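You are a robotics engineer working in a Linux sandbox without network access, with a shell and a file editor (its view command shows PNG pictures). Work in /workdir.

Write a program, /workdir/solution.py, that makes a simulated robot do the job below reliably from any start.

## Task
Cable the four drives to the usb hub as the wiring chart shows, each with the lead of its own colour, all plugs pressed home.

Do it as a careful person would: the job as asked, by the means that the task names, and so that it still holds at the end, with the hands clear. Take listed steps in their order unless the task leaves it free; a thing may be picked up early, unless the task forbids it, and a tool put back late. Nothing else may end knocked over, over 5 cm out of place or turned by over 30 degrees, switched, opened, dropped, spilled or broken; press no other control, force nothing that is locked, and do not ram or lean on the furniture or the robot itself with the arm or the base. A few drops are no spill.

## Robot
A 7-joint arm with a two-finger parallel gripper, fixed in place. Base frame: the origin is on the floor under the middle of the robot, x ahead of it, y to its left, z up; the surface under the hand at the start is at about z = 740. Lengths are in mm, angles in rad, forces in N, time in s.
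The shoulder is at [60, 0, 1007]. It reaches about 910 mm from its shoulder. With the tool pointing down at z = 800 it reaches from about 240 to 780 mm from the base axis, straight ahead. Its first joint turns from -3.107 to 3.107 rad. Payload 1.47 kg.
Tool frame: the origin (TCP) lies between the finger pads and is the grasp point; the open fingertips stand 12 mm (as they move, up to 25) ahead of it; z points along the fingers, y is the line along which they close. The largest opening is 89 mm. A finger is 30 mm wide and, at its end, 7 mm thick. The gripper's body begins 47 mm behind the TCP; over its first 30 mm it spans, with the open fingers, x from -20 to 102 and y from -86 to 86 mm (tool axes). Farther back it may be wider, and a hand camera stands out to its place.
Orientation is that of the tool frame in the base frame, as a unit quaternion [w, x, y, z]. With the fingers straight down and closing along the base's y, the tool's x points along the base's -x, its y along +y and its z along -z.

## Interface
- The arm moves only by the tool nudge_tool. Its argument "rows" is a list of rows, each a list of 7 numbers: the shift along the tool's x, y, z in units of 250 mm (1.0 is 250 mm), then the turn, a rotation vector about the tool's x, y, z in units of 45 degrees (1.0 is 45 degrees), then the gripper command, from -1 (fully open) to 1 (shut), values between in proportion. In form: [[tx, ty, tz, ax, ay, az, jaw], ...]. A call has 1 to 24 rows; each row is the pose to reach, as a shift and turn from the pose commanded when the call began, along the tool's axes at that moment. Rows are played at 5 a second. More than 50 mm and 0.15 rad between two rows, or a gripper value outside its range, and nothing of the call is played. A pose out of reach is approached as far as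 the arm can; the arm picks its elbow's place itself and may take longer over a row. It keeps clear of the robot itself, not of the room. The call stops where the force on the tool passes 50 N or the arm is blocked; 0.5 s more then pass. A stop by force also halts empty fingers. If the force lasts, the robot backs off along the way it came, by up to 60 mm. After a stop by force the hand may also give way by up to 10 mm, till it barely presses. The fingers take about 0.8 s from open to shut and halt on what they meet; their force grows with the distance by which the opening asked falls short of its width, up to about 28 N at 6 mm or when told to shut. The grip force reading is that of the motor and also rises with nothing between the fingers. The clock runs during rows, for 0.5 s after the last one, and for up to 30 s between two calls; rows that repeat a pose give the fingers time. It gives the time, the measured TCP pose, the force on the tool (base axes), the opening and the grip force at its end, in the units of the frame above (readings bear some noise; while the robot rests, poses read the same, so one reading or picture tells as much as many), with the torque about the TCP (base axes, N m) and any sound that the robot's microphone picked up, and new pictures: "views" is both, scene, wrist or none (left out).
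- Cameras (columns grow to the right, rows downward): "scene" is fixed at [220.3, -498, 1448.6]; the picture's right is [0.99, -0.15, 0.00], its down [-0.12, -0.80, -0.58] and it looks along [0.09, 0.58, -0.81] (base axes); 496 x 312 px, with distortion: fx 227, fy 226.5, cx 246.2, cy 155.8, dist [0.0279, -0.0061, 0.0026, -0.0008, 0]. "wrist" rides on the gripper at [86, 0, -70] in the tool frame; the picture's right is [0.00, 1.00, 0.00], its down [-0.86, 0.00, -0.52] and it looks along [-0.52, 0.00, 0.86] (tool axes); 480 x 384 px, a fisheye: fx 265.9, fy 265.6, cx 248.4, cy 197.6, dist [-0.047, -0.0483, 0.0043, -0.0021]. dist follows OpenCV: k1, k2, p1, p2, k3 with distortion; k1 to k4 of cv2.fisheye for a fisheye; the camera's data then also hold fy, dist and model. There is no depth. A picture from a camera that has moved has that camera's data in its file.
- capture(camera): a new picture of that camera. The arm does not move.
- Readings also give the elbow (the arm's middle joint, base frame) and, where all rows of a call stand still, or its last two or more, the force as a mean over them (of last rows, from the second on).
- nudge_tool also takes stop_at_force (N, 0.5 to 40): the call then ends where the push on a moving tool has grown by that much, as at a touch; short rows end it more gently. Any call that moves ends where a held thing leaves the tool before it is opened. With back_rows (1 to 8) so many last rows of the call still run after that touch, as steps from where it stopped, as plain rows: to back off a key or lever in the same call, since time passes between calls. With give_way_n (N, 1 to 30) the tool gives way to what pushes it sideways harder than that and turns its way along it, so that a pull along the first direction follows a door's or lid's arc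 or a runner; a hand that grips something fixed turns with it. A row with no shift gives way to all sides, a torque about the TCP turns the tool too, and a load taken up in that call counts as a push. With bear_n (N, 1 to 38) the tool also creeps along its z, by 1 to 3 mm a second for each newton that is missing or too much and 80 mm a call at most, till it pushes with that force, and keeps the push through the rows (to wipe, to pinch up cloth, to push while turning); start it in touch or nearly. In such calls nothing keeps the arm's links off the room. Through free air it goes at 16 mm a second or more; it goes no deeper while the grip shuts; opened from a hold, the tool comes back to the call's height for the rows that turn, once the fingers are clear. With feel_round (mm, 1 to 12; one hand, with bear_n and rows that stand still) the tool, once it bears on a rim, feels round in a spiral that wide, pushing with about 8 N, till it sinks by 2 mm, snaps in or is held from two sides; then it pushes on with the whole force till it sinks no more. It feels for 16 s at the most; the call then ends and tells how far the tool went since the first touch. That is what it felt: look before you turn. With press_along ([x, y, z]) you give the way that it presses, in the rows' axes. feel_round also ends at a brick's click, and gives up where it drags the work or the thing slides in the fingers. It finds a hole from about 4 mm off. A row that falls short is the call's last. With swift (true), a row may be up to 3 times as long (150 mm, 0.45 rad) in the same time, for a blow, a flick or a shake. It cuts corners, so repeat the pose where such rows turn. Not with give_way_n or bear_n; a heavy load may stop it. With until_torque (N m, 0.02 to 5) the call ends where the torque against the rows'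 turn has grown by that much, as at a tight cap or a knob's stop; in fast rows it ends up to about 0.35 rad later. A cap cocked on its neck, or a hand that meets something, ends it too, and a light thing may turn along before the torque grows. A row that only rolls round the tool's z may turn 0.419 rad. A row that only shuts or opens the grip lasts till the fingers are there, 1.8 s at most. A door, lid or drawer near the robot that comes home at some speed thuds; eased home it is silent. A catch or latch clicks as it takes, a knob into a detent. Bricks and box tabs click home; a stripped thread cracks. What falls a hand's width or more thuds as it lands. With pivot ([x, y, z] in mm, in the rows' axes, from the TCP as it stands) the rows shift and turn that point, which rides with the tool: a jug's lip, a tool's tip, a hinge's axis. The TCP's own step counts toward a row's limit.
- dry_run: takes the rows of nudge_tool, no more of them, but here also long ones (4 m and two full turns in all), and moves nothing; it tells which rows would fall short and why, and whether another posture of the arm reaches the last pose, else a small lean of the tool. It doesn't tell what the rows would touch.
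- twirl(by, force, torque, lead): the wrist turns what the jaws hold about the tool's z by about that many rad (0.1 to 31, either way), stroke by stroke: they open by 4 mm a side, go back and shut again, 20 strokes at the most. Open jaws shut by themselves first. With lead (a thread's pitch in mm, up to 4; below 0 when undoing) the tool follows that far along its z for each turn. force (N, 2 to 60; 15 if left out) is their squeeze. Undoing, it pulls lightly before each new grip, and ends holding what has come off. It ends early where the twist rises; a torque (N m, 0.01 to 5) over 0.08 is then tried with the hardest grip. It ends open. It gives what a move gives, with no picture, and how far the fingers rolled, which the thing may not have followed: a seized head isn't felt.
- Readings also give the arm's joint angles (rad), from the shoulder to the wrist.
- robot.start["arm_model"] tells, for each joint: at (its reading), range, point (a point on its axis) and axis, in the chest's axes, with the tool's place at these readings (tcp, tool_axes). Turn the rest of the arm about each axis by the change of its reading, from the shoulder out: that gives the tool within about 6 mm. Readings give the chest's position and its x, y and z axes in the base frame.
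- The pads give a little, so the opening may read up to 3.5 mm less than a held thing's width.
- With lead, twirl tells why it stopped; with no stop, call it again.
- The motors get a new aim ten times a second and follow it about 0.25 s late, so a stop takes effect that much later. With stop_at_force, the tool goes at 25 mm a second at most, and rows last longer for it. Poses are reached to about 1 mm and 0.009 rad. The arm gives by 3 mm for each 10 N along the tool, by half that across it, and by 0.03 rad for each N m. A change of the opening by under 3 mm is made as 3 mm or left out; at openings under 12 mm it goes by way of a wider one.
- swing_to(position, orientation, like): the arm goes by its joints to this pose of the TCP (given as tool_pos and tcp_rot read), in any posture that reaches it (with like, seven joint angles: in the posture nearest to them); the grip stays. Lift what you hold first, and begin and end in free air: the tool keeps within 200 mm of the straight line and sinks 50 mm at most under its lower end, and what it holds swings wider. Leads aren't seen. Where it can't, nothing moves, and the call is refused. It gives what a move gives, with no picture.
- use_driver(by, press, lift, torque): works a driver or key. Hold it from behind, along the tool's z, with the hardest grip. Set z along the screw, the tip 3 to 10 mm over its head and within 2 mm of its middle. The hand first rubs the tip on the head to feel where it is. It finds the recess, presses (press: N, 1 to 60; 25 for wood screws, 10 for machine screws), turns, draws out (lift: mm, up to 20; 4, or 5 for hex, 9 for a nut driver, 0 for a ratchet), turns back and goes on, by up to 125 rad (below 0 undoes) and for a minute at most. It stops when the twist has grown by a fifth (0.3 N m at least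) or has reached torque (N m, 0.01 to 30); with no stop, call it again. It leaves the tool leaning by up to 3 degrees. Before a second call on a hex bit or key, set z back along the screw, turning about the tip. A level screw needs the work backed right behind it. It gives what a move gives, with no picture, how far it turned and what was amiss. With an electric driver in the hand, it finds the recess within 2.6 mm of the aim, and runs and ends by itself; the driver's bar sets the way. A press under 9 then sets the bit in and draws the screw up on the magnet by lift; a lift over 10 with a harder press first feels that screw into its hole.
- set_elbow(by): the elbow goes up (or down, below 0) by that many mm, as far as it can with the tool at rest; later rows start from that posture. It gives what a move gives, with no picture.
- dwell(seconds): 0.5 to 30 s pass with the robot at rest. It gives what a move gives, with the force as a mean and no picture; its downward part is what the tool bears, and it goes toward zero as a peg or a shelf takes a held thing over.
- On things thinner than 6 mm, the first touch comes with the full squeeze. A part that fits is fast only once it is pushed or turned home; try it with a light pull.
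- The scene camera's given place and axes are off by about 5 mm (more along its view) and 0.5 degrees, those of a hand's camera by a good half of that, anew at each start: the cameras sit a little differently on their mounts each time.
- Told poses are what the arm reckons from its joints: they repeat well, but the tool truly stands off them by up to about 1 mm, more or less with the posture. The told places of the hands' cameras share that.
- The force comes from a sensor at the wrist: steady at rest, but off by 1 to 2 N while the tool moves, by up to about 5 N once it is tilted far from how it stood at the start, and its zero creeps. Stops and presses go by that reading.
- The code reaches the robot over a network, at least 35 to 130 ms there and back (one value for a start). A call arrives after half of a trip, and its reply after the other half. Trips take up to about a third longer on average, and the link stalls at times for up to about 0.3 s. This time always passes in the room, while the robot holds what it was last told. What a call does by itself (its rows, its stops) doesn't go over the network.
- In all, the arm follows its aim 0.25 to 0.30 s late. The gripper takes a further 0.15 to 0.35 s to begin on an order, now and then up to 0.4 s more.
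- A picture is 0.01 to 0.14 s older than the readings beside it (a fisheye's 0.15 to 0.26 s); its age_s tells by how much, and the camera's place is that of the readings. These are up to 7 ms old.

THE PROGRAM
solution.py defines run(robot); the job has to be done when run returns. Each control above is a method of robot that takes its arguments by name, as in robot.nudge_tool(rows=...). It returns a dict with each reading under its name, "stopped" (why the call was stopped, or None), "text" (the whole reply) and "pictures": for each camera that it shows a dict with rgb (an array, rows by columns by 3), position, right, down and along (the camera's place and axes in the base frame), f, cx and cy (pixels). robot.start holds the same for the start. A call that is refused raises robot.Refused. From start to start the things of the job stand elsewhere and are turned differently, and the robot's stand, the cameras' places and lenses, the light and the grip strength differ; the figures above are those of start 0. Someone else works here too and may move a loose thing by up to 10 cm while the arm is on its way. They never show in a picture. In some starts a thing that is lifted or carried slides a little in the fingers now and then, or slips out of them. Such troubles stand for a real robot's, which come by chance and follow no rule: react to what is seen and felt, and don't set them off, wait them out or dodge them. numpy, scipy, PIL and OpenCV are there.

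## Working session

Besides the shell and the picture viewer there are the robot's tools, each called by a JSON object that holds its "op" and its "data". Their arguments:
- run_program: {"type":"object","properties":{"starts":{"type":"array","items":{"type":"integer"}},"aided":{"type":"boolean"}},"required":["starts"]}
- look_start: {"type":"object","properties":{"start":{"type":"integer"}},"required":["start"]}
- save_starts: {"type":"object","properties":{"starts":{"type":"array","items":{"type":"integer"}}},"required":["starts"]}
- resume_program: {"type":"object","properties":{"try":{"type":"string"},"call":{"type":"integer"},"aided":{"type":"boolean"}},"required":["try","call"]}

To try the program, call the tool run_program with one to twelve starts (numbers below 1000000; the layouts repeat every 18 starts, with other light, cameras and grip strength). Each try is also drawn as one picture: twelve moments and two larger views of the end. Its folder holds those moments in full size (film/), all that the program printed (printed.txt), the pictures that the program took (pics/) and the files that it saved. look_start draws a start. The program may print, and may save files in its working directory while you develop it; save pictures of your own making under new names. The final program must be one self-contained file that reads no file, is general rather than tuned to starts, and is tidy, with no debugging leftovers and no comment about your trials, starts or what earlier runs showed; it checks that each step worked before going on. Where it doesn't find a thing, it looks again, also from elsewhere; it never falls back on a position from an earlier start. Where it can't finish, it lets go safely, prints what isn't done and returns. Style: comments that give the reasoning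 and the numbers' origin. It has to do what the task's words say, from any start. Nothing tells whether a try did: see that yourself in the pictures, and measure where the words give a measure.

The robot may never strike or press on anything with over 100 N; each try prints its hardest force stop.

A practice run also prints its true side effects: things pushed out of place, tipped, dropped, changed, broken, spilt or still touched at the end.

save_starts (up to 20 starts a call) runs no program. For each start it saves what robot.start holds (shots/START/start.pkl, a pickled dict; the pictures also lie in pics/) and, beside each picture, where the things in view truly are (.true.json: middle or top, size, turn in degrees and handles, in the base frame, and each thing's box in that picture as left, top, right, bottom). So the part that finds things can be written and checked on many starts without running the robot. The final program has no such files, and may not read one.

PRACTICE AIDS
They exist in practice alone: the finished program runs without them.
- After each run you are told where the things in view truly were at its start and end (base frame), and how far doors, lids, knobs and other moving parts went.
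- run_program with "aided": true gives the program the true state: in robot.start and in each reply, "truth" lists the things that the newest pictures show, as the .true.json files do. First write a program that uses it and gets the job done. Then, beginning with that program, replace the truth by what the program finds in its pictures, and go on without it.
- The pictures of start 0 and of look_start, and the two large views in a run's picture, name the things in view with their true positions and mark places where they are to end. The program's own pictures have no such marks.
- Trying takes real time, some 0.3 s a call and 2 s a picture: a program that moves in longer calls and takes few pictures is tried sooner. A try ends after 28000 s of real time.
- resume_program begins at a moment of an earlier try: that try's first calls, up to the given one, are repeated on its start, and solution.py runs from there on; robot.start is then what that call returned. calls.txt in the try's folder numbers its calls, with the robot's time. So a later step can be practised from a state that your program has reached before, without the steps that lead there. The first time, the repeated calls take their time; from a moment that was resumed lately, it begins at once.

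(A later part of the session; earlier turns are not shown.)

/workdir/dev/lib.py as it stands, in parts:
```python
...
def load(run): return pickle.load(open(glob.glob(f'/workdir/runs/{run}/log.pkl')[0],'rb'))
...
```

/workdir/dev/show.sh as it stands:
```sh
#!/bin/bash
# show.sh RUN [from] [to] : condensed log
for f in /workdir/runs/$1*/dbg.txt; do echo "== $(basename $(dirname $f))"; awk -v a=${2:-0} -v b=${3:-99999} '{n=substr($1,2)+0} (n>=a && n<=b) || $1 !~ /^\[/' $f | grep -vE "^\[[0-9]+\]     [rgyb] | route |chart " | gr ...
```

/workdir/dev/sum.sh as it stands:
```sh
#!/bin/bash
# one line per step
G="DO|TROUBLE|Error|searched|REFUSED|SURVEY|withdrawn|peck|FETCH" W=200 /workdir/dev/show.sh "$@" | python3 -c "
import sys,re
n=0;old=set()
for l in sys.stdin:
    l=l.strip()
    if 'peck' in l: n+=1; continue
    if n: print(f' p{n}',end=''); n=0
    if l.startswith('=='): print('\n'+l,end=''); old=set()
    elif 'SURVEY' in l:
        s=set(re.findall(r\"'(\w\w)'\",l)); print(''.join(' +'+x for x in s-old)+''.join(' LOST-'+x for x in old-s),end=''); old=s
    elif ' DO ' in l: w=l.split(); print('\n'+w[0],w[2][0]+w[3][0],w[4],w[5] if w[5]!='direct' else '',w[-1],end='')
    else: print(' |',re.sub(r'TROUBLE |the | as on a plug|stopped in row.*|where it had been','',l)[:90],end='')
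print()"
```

View /workdir/start0/pics/000_scene.png

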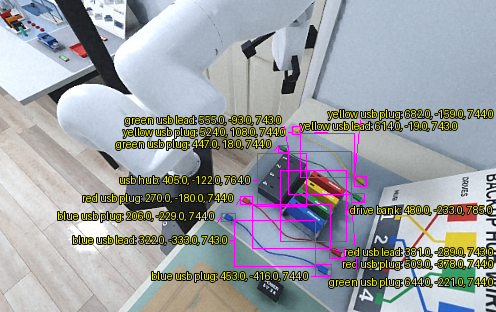

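View /workdir/runs/026_start0/film.png

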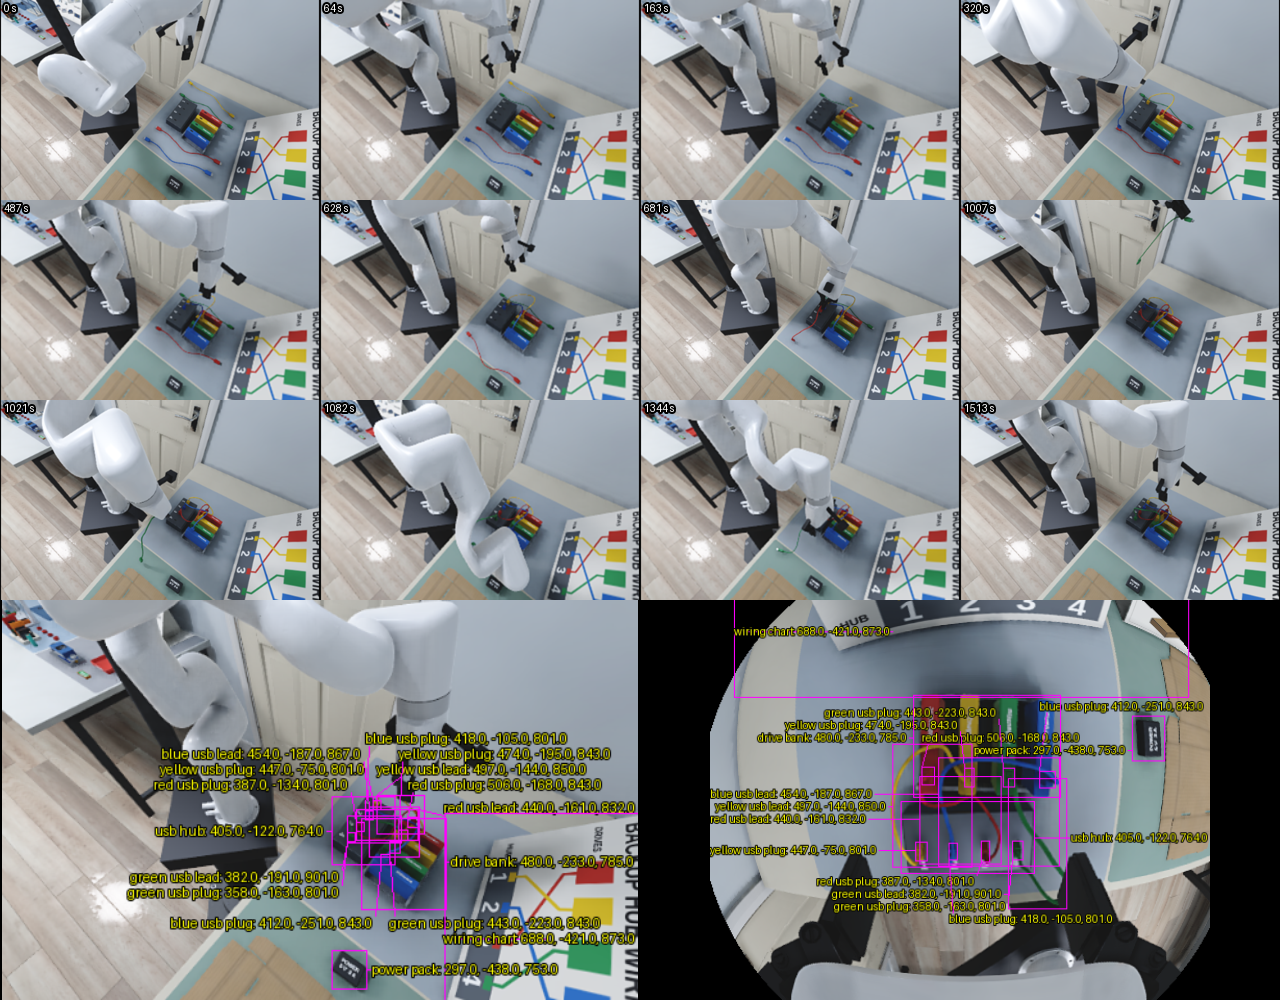

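```bash
cd /workdir && W=220 dev/show.sh 026_start0 360 432; sed -n '/^38[0-9] /,/^410 /p' runs/026_start0/trace.txt | cut -c1-220
```

```text
== 026_start0
[363] SURVEY t 538.2 hub [405.4 -122.4 788.4] -135.0 bank [479.8 -233.2 830.4] ['bb', 'bh', 'yb', 'yh']
[363] DO red hub N58/4a0 direct 3.5 way -1
[369] close 0.92 err[-1. -0.7 0.9] tdip0 dip-0 roll0
[371] close 0.93 err[-1.1 -0.5 0.9] tdip0 dip-0 roll0
[373] close 0.92 err[-1. -0.7 0.9] tdip0 dip-0 roll0
[375] touched [0.5 -0.1 -1.2]
[379] close 0.92 err[-0.8 -0.7 0.4] tdip0 dip-0 roll0
[384] gripped 5.9 true[0.8 0.5 0.6] tilt90 yaw0
[393] carry [166. 0. 317.] [([244.0, 5.0, 38.0], 5)]
[395] carry [180. -0. 421.] [([228.0, 2.0, 127.0], 4)]
[398] carry [201. -14. 480.] [([206.0, -57.0, 186.0], 5)]
[406] carry [215. 193. 51.] [([196.0, -55.0, 10.0], 77)]
[408] TROUBLE a pose was not reached 
[432] SURVEY t 634.6 hub [405. -122.2 788.4] -135.0 bank [479.6 -232.8 830.4] ['bb', 'bh', 'yb', 'yh']
[432] DO red hub N58/8a0 direct 4.9 way -1
380 nudge t=562.5 p=[375.8, -406.9, 766.0] F=[-1.2, -0.8, 2.0] T=[0.28, 0.04, 0.19] gap=27.5 q=[-0.8, 0.8, -0.1, 2.5, 0.1, -1.2, 0.1]  
381 nudge t=563.4 p=[375.8, -407.4, 766.9] F=[-1.5, -0.9, 1.8] T=[0.29, 0.01, 0.22] gap=27.5 q=[-0.8, 0.8, -0.1, 2.5, 0.1, -1.2, 0.1]  
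382 nudge t=564.2 p=[376.6, -408.4, 766.8] F=[-1.5, -0.7, 1.7] T=[0.25, 0.0, 0.21] gap=27.5 q=[-0.8, 0.8, -0.1, 2.5, 0.1, -1.2, 0.1]  
383 nudge t=565.9 p=[376.6, -407.4, 767.0] F=[-1.3, -0.6, 1.9] T=[0.26, 0.02, 0.18] gap=5.9 q=[-0.8, 0.8, -0.1, 2.5, 0.1, -1.2, 0.1]  
385 nudge t=568.2 p=[371.1, -399.6, 794.9] F=[-1.5, -0.6, 1.6] T=[0.24, 0.0, 0.21] gap=5.9 q=[-0.8, 0.6, -0.1, 2.6, 0.1, -1.1, 0.1]  
386 swing t=569.9 p=[349.7, -374.2, 880.7] F=[-1.1, -0.6, 1.6] T=[0.23, 0.01, 0.14] gap=5.9 q=[-0.7, 0.1, -0.1, 2.8, 0.1, -0.7, 0.0]  
387 swing t=571.5 p=[328.3, -349.7, 966.5] F=[-0.7, -0.5, 1.5] T=[0.2, 0.05, 0.09] gap=5.9 q=[-0.8, -0.4, -0.1, 2.9, 0.1, -0.2, -0.1]  
388 swing t=572.8 p=[303.0, -326.6, 1038.4] F=[-0.8, -0.9, 1.4] T=[0.22, 0.02, 0.14] gap=5.9 q=[-0.8, -0.7, -0.1, 2.8, 0.1, 0.2, -0.1]  
389 nudge t=573.7 p=[302.2, -326.7, 1040.4] F=[-1.2, -0.8, 1.5] T=[0.22, -0.02, 0.16] gap=5.9 q=[-0.9, -0.7, -0.1, 2.8, 0.1, 0.3, -0.1]  
390 nudge t=575.3 p=[301.1, -325.1, 1047.7] F=[-1.0, -0.4, 1.2] T=[0.15, -0.01, 0.11] gap=5.9 q=[-1.0, -0.8, 0.0, 2.8, 0.3, 0.3, -0.3]  
391 swing t=577.0 p=[291.4, -278.7, 1052.7] F=[-0.5, -0.2, 0.8] T=[0.06, -0.02, 0.03] gap=5.9 q=[-0.9, -0.7, -0.1, 2.5, 0.3, 0.9, -1.0]  
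392 swing t=578.6 p=[281.3, -232.8, 1057.5] F=[-0.3, 0.2, -0.7] T=[0.0, -0.07, -0.02] gap=5.9 q=[-0.9, -0.5, -0.1, 2.3, 0.3, 1.4, -1.8]  
394 swing t=580.0 p=[271.2, -242.0, 1161.6] F=[-0.8, 0.2, -0.8] T=[0.04, -0.11, -0.04] gap=5.9 q=[-1.1, -0.4, -0.2, 2.0, 0.6, 1.8, -2.0]  
396 swing t=581.9 p=[259.7, -244.1, 1191.8] F=[-0.3, -0.3, 0.8] T=[0.04, 0.01, 0.03] gap=5.9 q=[-1.0, -0.7, -0.1, 2.1, 0.3, 1.5, -1.0]  
397 nudge t=584.7 p=[246.4, -246.4, 1220.4] F=[-1.2, -0.3, 1.4] T=[0.16, -0.03, 0.1] gap=5.9 q=[-1.7, -1.1, 0.2, 2.3, 0.6, 1.3, -0.6]  
399 nudge t=586.7 p=[278.7, -286.4, 1112.7] F=[-1.1, -0.4, 1.1] T=[0.18, -0.05, 0.12] gap=5.9 q=[-1.7, -1.2, 0.6, 2.6, 0.8, 1.0, -0.4]  
400 nudge t=588.0 p=[294.6, -306.8, 1059.7] F=[-1.2, -0.4, 1.2] T=[0.16, -0.08, 0.13] gap=5.9 q=[-1.7, -1.1, 0.7, 2.7, 1.0, 0.8, -0.4]  
401 swing t=589.6 p=[311.6, -326.7, 1005.8] F=[-1.3, -0.5, 1.3] T=[0.19, -0.07, 0.16] gap=5.9 q=[-1.2, -0.7, 0.4, 2.9, 0.3, 0.1, 0.1]  
402 swing t=590.9 p=[327.3, -347.2, 952.9] F=[-1.5, -1.2, 1.5] T=[0.28, -0.03, 0.19] gap=5.9 q=[-1.1, -0.3, 0.3, 2.9, 0.3, -0.3, 0.1]  
403 swing t=592.1 p=[344.4, -366.9, 899.1] F=[-1.3, -0.6, 1.8] T=[0.26, 0.02, 0.17] gap=5.9 q=[-1.0, 0.0, 0.1, 2.9, 0.1, -0.6, 0.2]  
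404 swing t=593.3 p=[360.3, -387.5, 845.9] F=[-1.3, -0.6, 1.7] T=[0.24, 0.01, 0.17] gap=5.9 q=[-0.9, 0.4, 0.0, 2.7, 0.1, -0.9, 0.1]  
405 swing t=594.5 p=[376.9, -407.0, 791.6] F=[-1.6, -0.7, 1.6] T=[0.25, -0.01, 0.21] gap=5.9 q=[-0.8, 0.7, -0.1, 2.6, 0.1, -1.1, 0.1]  
407 nudge t=597.3 p=[377.1, -407.0, 766.9] F=[-1.5, -1.0, 2.2] T=[0.27, -0.03, 0.26] gap=5.9 q=[-0.8, 0.8, -0.1, 2.5, 0.1, -1.1, 0.1]  stopped in row 9: the force on the tool changed by as much as was aske
408 nudge t=598.1 p=[377.3, -407.1, 768.6] F=[-1.2, -0.9, 1.8] T=[0.27, 0.02, 0.2] gap=5.9 q=[-0.8, 0.8, -0.1, 2.5, 0.1, -1.1, 0.1]  
410 nudge t=599.6 p=[377.2, -407.1, 768.6] F=[-1.2, -0.9, 1.7] T=[0.26, 0.01, 0.19] gap=22.0 q=[-0.8, 0.8, -0.1, 2.5, 0.1, -1.1, 0.1]  
```

```bash
cd /workdir && grep -n -E "^ *(38[6-9]|39[0-3])\b" runs/026_start0/calls.txt | cut -c1-400; head -3 runs/026_start0/calls.txt | cut -c1-300; cat runs/026_start0/printed.txt | head -20 | cut -c1-200; grep -c . runs/026_start0/calls.txt; grep -ci refus runs/026_start*/calls.txt
```

```text
386:386 569.9 s swing_to
387:387 571.5 s swing_to
388:388 572.8 s swing_to
389:389 573.7 s nudge_tool
390:390 575.3 s nudge_tool
391:391 577.0 s swing_to
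392:392 578.6 s swing_to
393:393 578.7 s capture
1 0.1 s capture
2 2.4 s swing_to
3 4.3 s swing_to
Trying again: a pose was not reached.
Trying again: the red plug was not where it had been seen.
A view was left out: a pose is out of reach.
Trying again: the fingers are 3 mm apart, not 6 mm as on a plug.
A view was left out: a pose is out of reach.
Trying again: the fingers are 3 mm apart, not 6 mm as on a plug.
A view was left out: a pose is out of reach.
Trying again: the fingers are 3 mm apart, not 6 mm as on a plug.
Trying again: the green plug was not where it had been seen.
Trying again: the fingers are 16 mm apart, not 9 mm as on a plug.
A view was left out: a pose is out of reach.
All eight plugs are home.
real 1948 cpu 217
998
runs/026_start0/calls.txt:0
runs/026_start5/calls.txt:0
```

```bash
cd /workdir && python3 -c "
import pickle,numpy as np,json,glob
np.set_printoptions(precision=1,suppress=True,linewidth=200)
for s in range(18):
    st=pickle.load(open(f'shots/{s}/start.pkl','rb'))
    T=json.load(open(glob.glob(f'shots/{s}/pics/*scene.true.json')[0]))
    T=T if isinstance(T,list) else T.get('things',T)
    hub=[t for t in T if t['name']=='usb hub']
    if not hub: print(s,'no hub'); continue
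    h=hub[0]; a=np.radians(h['yaw']); R=np.array([[np.cos(a),-np.sin(a)],[np.sin(a),np.cos(a)]])
    sh=np.array(st['arm_model']['point'][1])+st['chest position']
    print(s,h['centre'],h['yaw'],'shoulder in hub axes',(sh[:2]-h['centre'][:2])@R,sh[2]-740)
print(st['arm_model'])
" | cut -c1-900
```

```text
0 [405.0, -122.0, 764.0] -135.0 shoulder in hub axes [ 157.7 -330.2] 267.1
1 [268.0, 484.0, 764.0] -47.0 shoulder in hub axes [ 212.  -482.1] 267.0
2 [194.0, 397.0, 764.0] -43.0 shoulder in hub axes [ 172.7 -381.7] 266.79999999999995
3 [355.0, 372.0, 764.0] -51.0 shoulder in hub axes [ 103.5 -463.3] 267.0
4 [375.0, 60.0, 764.0] -94.0 shoulder in hub axes [  81.8 -309.7] 267.0
5 [265.0, 341.0, 764.0] -49.0 shoulder in hub axes [ 122.8 -378.4] 267.0
6 no hub
7 [379.0, 48.0, 764.0] -93.0 shoulder in hub axes [  64.6 -316.1] 266.9
8 [299.0, 441.0, 764.0] -45.0 shoulder in hub axes [ 142.9 -480.9] 267.1
9 [215.0, 372.0, 764.0] -46.0 shoulder in hub axes [ 159.8 -369.9] 266.79999999999995
10 [186.0, 393.0, 764.0] -55.0 shoulder in hub axes [ 249.8 -328.5] 267.0
11 [372.0, 159.0, 764.0] -92.0 shoulder in hub axes [ 169.8 -306.4] 267.0
12 no hub
13 [376.0, 55.0, 764.0] -93.0 shoulder in hub axes [  71.4 -312.8] 266.9
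14 [358.0, -5.0, 764.0] -91.0 shoulder in hub axes [   0.  -298.1] 267.1
15 [197.0, 396.0, 764.0] -41.0 shoulder in hub axes [ 156.5 -388.8] 267.1
16 [374.0, 157.0, 764.0] -92.0 shoulder in hub axes [ 167.8 -308.1] 266.79999999999995
17 no hub
{'at': [1.54689, -0.66131, -0.93497, 2.03767, -0.51522, 1.5406, -2.39669], 'range': [[-3.05433, 3.05433], [-2.02458, 2.05949], [-3.05433, 3.05433], [-0.05236, 3.15905], [-3.05433, 3.05433], [-1.65806, 3.10669], [-3.05433, 3.05433]], 'point': [[60.0, 0.0, 0.0], [60.0, 0.0, 0.0], [55.7, -179.9, 231.2], [98.5, -156.3, 250.4], [377.6, 48.9, 307.6], [377.6, 48.9, 307.6], [433.5, 100.6, 210.7]], 'axis': [[0.0, 0.0, 1.0], [-0.9997, 0.024, 0.0], [-0.0147, -0.6139, 0.7892], [-0.5785, 0.6491, 0.4941], [0.7349, 0.6775, -0.0296], [-0.6778, 0.7353, 0.0018], [-0.0008, 0.0018, -1.0]], 'slides': [False, False, False, False, False, False, False], 'tcp': [433.3, 100.9, 60.9], 'tool_axes': [[-1.0, 0.0002, 0.0008], [0.0003, 1.0, 0.0018], [-0.0008, 0.0018, -1.0]]}
```

```bash
cd /workdir && for r in 019 021 022 026; do dev/sum.sh $r; done | grep -oE " p[0-9]+( \+| \| \[[0-9]+\] [a-z]+ plug did not)" | sed -E 's/\[[0-9]+\] [a-z]+ //' | sort | uniq -c | sort -k2,2V; dev/sum.sh 022 | cut -c1-150 | head -150
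```

```text
    109  p1 +
      2  p2 +
      7  p3 +
      1  p5 +
      2  p8 | plug did not
      1  p9 +
     14  p9 | plug did not
      3  p13 | plug did not

== 022_start0
[64] bb N58/4a0  -1 p1 +bb
[125] bh N45/4a0  1 p1 +bh
[175] yb N58/4a0  1 p3 +yb
[250] yh N38/20a0  -1 p1 +yh
[296] gh B0/4a0 stage 0
[339] gh N52/4a0  1 p1 +gh
[416] rh B0/4a0 stage 0
[475] rb N58/4a0  -1 p3 +rb
[571] rF - fetch 0 | [571] FETCH red 7.9 [49.9 103.3 174.2] [-134.3 105.8 144. ] | [578] lead could not be lifted
[596] gF - fetch 0 | [596] FETCH green 8.2 [-16.8 -100.6 55.6] [195.4 1.7 102. ]
[628] gb B-20/4a0 stage 0
[678] gb B40/7a3  1 | [697] fingers are 0 mm apart, not 9 mm
[723] gb B30/7b3 stage 0 | [742] fingers are 4 mm apart, not 9 mm
[764] rF - fetch 0 | [764] FETCH red 7.4 [54.4 107.8 186. ] [-140.9 105.4 144. ] | [770] lead could not be lifted
[791] gF - fetch 0 | [791] FETCH green 2.6 [192.7 98.5 26.7] [234.2 1.7 102. ]
[823] gb B15/7b3 stage 1 | [851] withdrawn: held down [0. 3.2 -2.2] [190.7 128.4 169.7] | [854] withdrawn: held down [-0.4 3.3 -0.9] [191.1 149. 134.7
[873] gb B0/4a0 stage 0
[932] gb B0/4a0 stage 0 | [942] hand met something
[965] rh N58/4a0  -1 | [988] fingers are 3 mm apart, not 6 mm
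[1009] rF - fetch 0 | [1009] FETCH red 6.7 [27.3 90.8 195.8] [-157.4 108.1 144. ] | [1016] lead could not be lifted
[1037] gF - fetch 0 | [1037] FETCH green 3.4 [149.7 126.7 47.1] [201. 7.8 102. ]
[1070] gb N22/15a0  1 | [1085] fingers are 5 mm apart, not 6 mm
== 022_start1
[65] bb N58/4a0  -1 p1 +bb
[124] bh N45/4a0  1 p1 +bh
[185] yb N52/4a0  1 p1 +yb
[249] yh N38/20a0  -1 p9 +yh
[380] rh N0/4b0  1 p1 +rh
[442] rb B15/7a3 stage 1 | [483] searched hub [-0.1 0.1 0. ] 10
[483] rb N58/4a3  -1 | [502] fingers are 0 mm apart, not 6 mm
[527] rb B50/7a3  -1 p5 +rb
[622] gb B0/4a0 stage 0
[666] gb N52/4a0  -1 p1 +gb
[727] gF - fetch 0 | [727] green lead cannot be taken
[746] gF - fetch 0 | [746] green lead cannot be taken
[761] gF - fetch 0 | [761] green lead cannot be taken
[779] gF - fetch 0 | [779] green lead cannot be taken | [796] searched bank [1. -0.5 0. ] 6
[796] gF - fetch 0 | [796] green lead cannot be taken
[811] gF - fetch 0 | [811] green lead cannot be taken
[828] gF - fetch 0 | [828] green lead cannot be taken
[845] gF - fetch 0 | [845] green lead cannot be taken
[862] gF - fetch 0 | [862] green lead cannot be taken
[877] gF - fetch 0 | [877] green lead cannot be taken
[895] gF - fetch 0 | [895] green lead cannot be taken
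[911] gF - fetch 0 | [911] green lead cannot be taken
== 022_start10
[62] bb N58/4a0  -1 p1 +bb
[118] bh N45/21a0  1 p1 +bh
[176] yb N58/4a0  1 p1 +yb
[237] yh N38/20a0  -1 p1 +yh
[290] rh B0/4a0 stage 0
[334] rb N58/4a0  -1 p1 | [375] withdrawn: held down [-0.5 -3.1 -2.8] [-96.2 104. 216.6] | [378] withdrawn: held down [-0.8 0.3 -0.9] [-40. 110.8 188.
[418] rh N58/4a3  -1 p9 | [532] red plug did not go home
[554] gb B-20/4a0 stage 0
[597] gb N58/4a0  -1 p1 +gb
[653] gh N22/15a0  1 p1 +gh
[709] rF - fetch 0 | [709] FETCH red 6.9 [59.9 145.5 132. ] [-178. 100.4 144. ]
[737] rh N38/20a0  -1 | [756] fingers are 3 mm apart, not 6 mm
[777] rh N45/4a0  -1 | [793] fingers are 0 mm apart, not 6 mm
[815] rh N45/4a0  -1 | [834] fingers are 0 mm apart, not 6 mm
[855] rh N48/8a0  -1 | [879] fingers are 3 mm apart, not 6 mm
[902] rh N30/18b0  1 p2 | [953] fingers are 4 mm apart, not 6 mm fingers are 4 mm apart, not 6 mm
[975] rh N52/4a0  -1 | [995] fingers are 0 mm apart, not 6 mm
[1020] rF - fetch 0 | [1020] FETCH red 3.0 [-158.8 136.3 42.8] [-266. 100.1 144. ]
[1053] rh N60/24a0  1 | [1072] fingers are 3 mm apart, not 6 mm
[1097] rh N58/4a1  1 p9 | [1207] red plug did not go home
[1228] rh N60/24a1  1 p1 | [1282] searched hub [-2. -8.7 0. ] 14 +rh
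== 022_start11
[64] bb N52/4a0  -1 p1 +bb
[128] bh N22/15a0  -1 p1 +bh
[186] yb N52/4a0  -1 p1 +yb
[239] yh N30/18a0  -1 p1 +yh
[292] gh N0/4b0  1 p3 +gh
[367] gb N68/8a0  -1 p9 | [482] green plug did not go home
[504] gb N58/4a0  -1 | [513] hand met something
[535] gb B-20/4a0 stage 0 | [589] searched hub [4.1 6.1 0. ] 13
[589] gb B-40/4a0 stage 0 | [607] fingers are 9 mm apart, not 16 mm
[629] gb B0/4a0 stage 0 | [639] hand met something
[661] gb B-40/4b0 stage 0 | [679] fingers are 18 mm apart, not 16 mm
[703] rh B15/4a0 stage 0
[749] gb N52/4a0  -1 | [770] fingers are 3 mm apart, not 6 mm
[793] gF - fetch 0 | [793] FETCH green 2.8 [146.5 154.9 51.6] [236.1 1.1 102. ]
[824] rb N52/4a0  -1 p1 | [881] searched hub [-0.1 0.7 0. ] 5 +rb
[881] rh B15/4a0 stage 0
[928] rh N48/8a0  -1 p1 | [981] searched hub [-0.5 0.3 0. ] 11 +rh
[998] gb B-20/7a3 stage 1 | [1014] hand met something
[1036] gF - fetch 0 | [1036] FETCH green 90.1 [-31.4 31.4 99.1] [162.5 1.1 102. ] | [1045] something held hand back | [1066] searched hub [48.6 -10.9 
[1066] rF - fetch 0 | [1066] FETCH red 4.7 [-76.6 -15.2 123.4] [-212.5 85.7 144. ]
[1111] rh B15/4a0 stage 0 | [1131] fingers are 9 mm apart, not 16 mm
[1153] rh B0/7a3 stage 1 | [1171] a move ended early (held thing left tool; commanded pose is now measured one)
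== 022_start16
[64] bb N58/4a0  -1 p2 +bb
[133] bh N38/20a0  1 p1 +bh
[189] yb N52/4a0  1 p1 +yb
[250] yh N45/21a0  -1 p1 +yh
[305] gh N0/4b0  1 p1 +gh
[367] gb N45/21a0  -1 p1 +gb
[424] rh B0/4a0 stage 0
[467] rb N58/4a0  -1 p1 +rb
[525] rh B50/4a0 stage 0 | [536] hand met something
[557] rF - fetch 0 | [557] FETCH red 4.2 [65.3 141.7 127.6] [-221.9 109.9 144. ]
[588] rh N38/20a0  -1 p9 | [688] red plug did not go home
[711] rh B0/4a0 stage 0
[754] rh B0/4a0 stage 0
[794] rh B0/4a0 stage 0 | [811] fingers are 18 mm apart, not 16 mm
[834] rh B15/4a0 stage 0
[880] rh B15/4a0 stage 0
[923] rh N22/15b0  -1 | [948] fingers are 17 mm apart, not 6 mm
[972] rF - fetch 0 | [972] FETCH red 1.8 [-219.6 64.7 25.5] [-285.6 109.6 144. ]
[1007] rh N45/4a0  -1 | [1027] lead could not be lifted
[1053] rh N45/21a0  -1 p1 +rh
== 022_start4
[73] bb N58/4a0  -1 p1 +bb
[138] bh N38/20a0  1 p1 +bh
[192] yb N45/4a0  1 p3 +yb
[277] yh N38/20a0  -1 p1 +yh
[333] gb B30/4b0 stage 0
[379] gb N58/4a0  -1 p1 +gb
[441] gh N0/4b0  1 p1 +gh
[501] rb B15/4b0 stage 0
[550] rb N0/4b0  -1 p1 +rb
[609] rF - fetch 0 | [609] FETCH red 5.1 [49.7 148. 162.4] [-193.9 103.8 144. ]
[641] rh N48/8a0  -1 | [662] fingers are 3 mm apart, not 6 mm
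[686] rh B0/4a0 stage 0
[730] rh B0/4b0 stage 0
[778] rh N45/4a0  -1 p1 +rh
== 022_start5
[65] bb N58/4a0  -1 p1 +bb
[125] bh N58/4a0  1 | [143] fingers are 0 mm apart, not 6 mm
[164] bh N0/4b0  -1 p1 +bh
[223] yb N45/4a0  1 p1 +yb
[286] yh N30/18a0  -1 p1 +yh
[340] rb N0/4b0  -1 p1 +rb
[403] rh N58/4a0  1 p9 | [513] red plug did not go home
[534] rh N52/4a0  1 p7 | [623] fingers are 0 mm apart, not 6 mm
[648] rh N45/21a0  -1 | [667] fingers are 3 mm apart, not 6 mm
[688] gb B0/4a0 stage 0
[734] gb N58/4a0  -1 p1 +gb
[801] rh N58/4a2  -1 p9 | [915] red plug did not go home
[936] rh N52/4a2  -1 p3 | [987] fingers are 0 mm apart, not 6 mm
[1008] rF - fetch 0 | [1008] FETCH red 6.4 [10.7 27.5 161.6] [-160.7 111.9 144. ] | [1014] lead could not be lifted | [1037] searched bank [-0.1 -0.2 
[1037] gF - fetch 0 | [1037] FETCH green 7.0 [74.8 217.9 89.8] [153.5 115.3 144. ] | [1044] lead could not be lifted
[1067] rF - fetch 0 | [1067] FETCH red 5.7 [12.7 34.5 167.7] [-161.9 111.6 144. ] | [1073] lead could not be lifted
[1096] gF - fetch 0 | [1096] green lead cannot be taken
[1116] rF - fetch 0 | [1116] FETCH red 5.7 [22.8 21.8 163.1] [-167.8 111.8 144. ] | [1122] lead could not be lifted
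[1142] gF - fetch 0 | [1142] FETCH green 6.6 [64.2 177.9 147. ] [106.3 115.1 144. ] | [1149] lead could not be lifted
[1173] rF - fetch 0 | [1173] FETCH red 5.9 [22.4 29. 169.2] [-162.8 111.6 144. ] | [1179] lead could not be lifted
[1201] gF - fetch 0 | [1201] green lead cannot be taken
```

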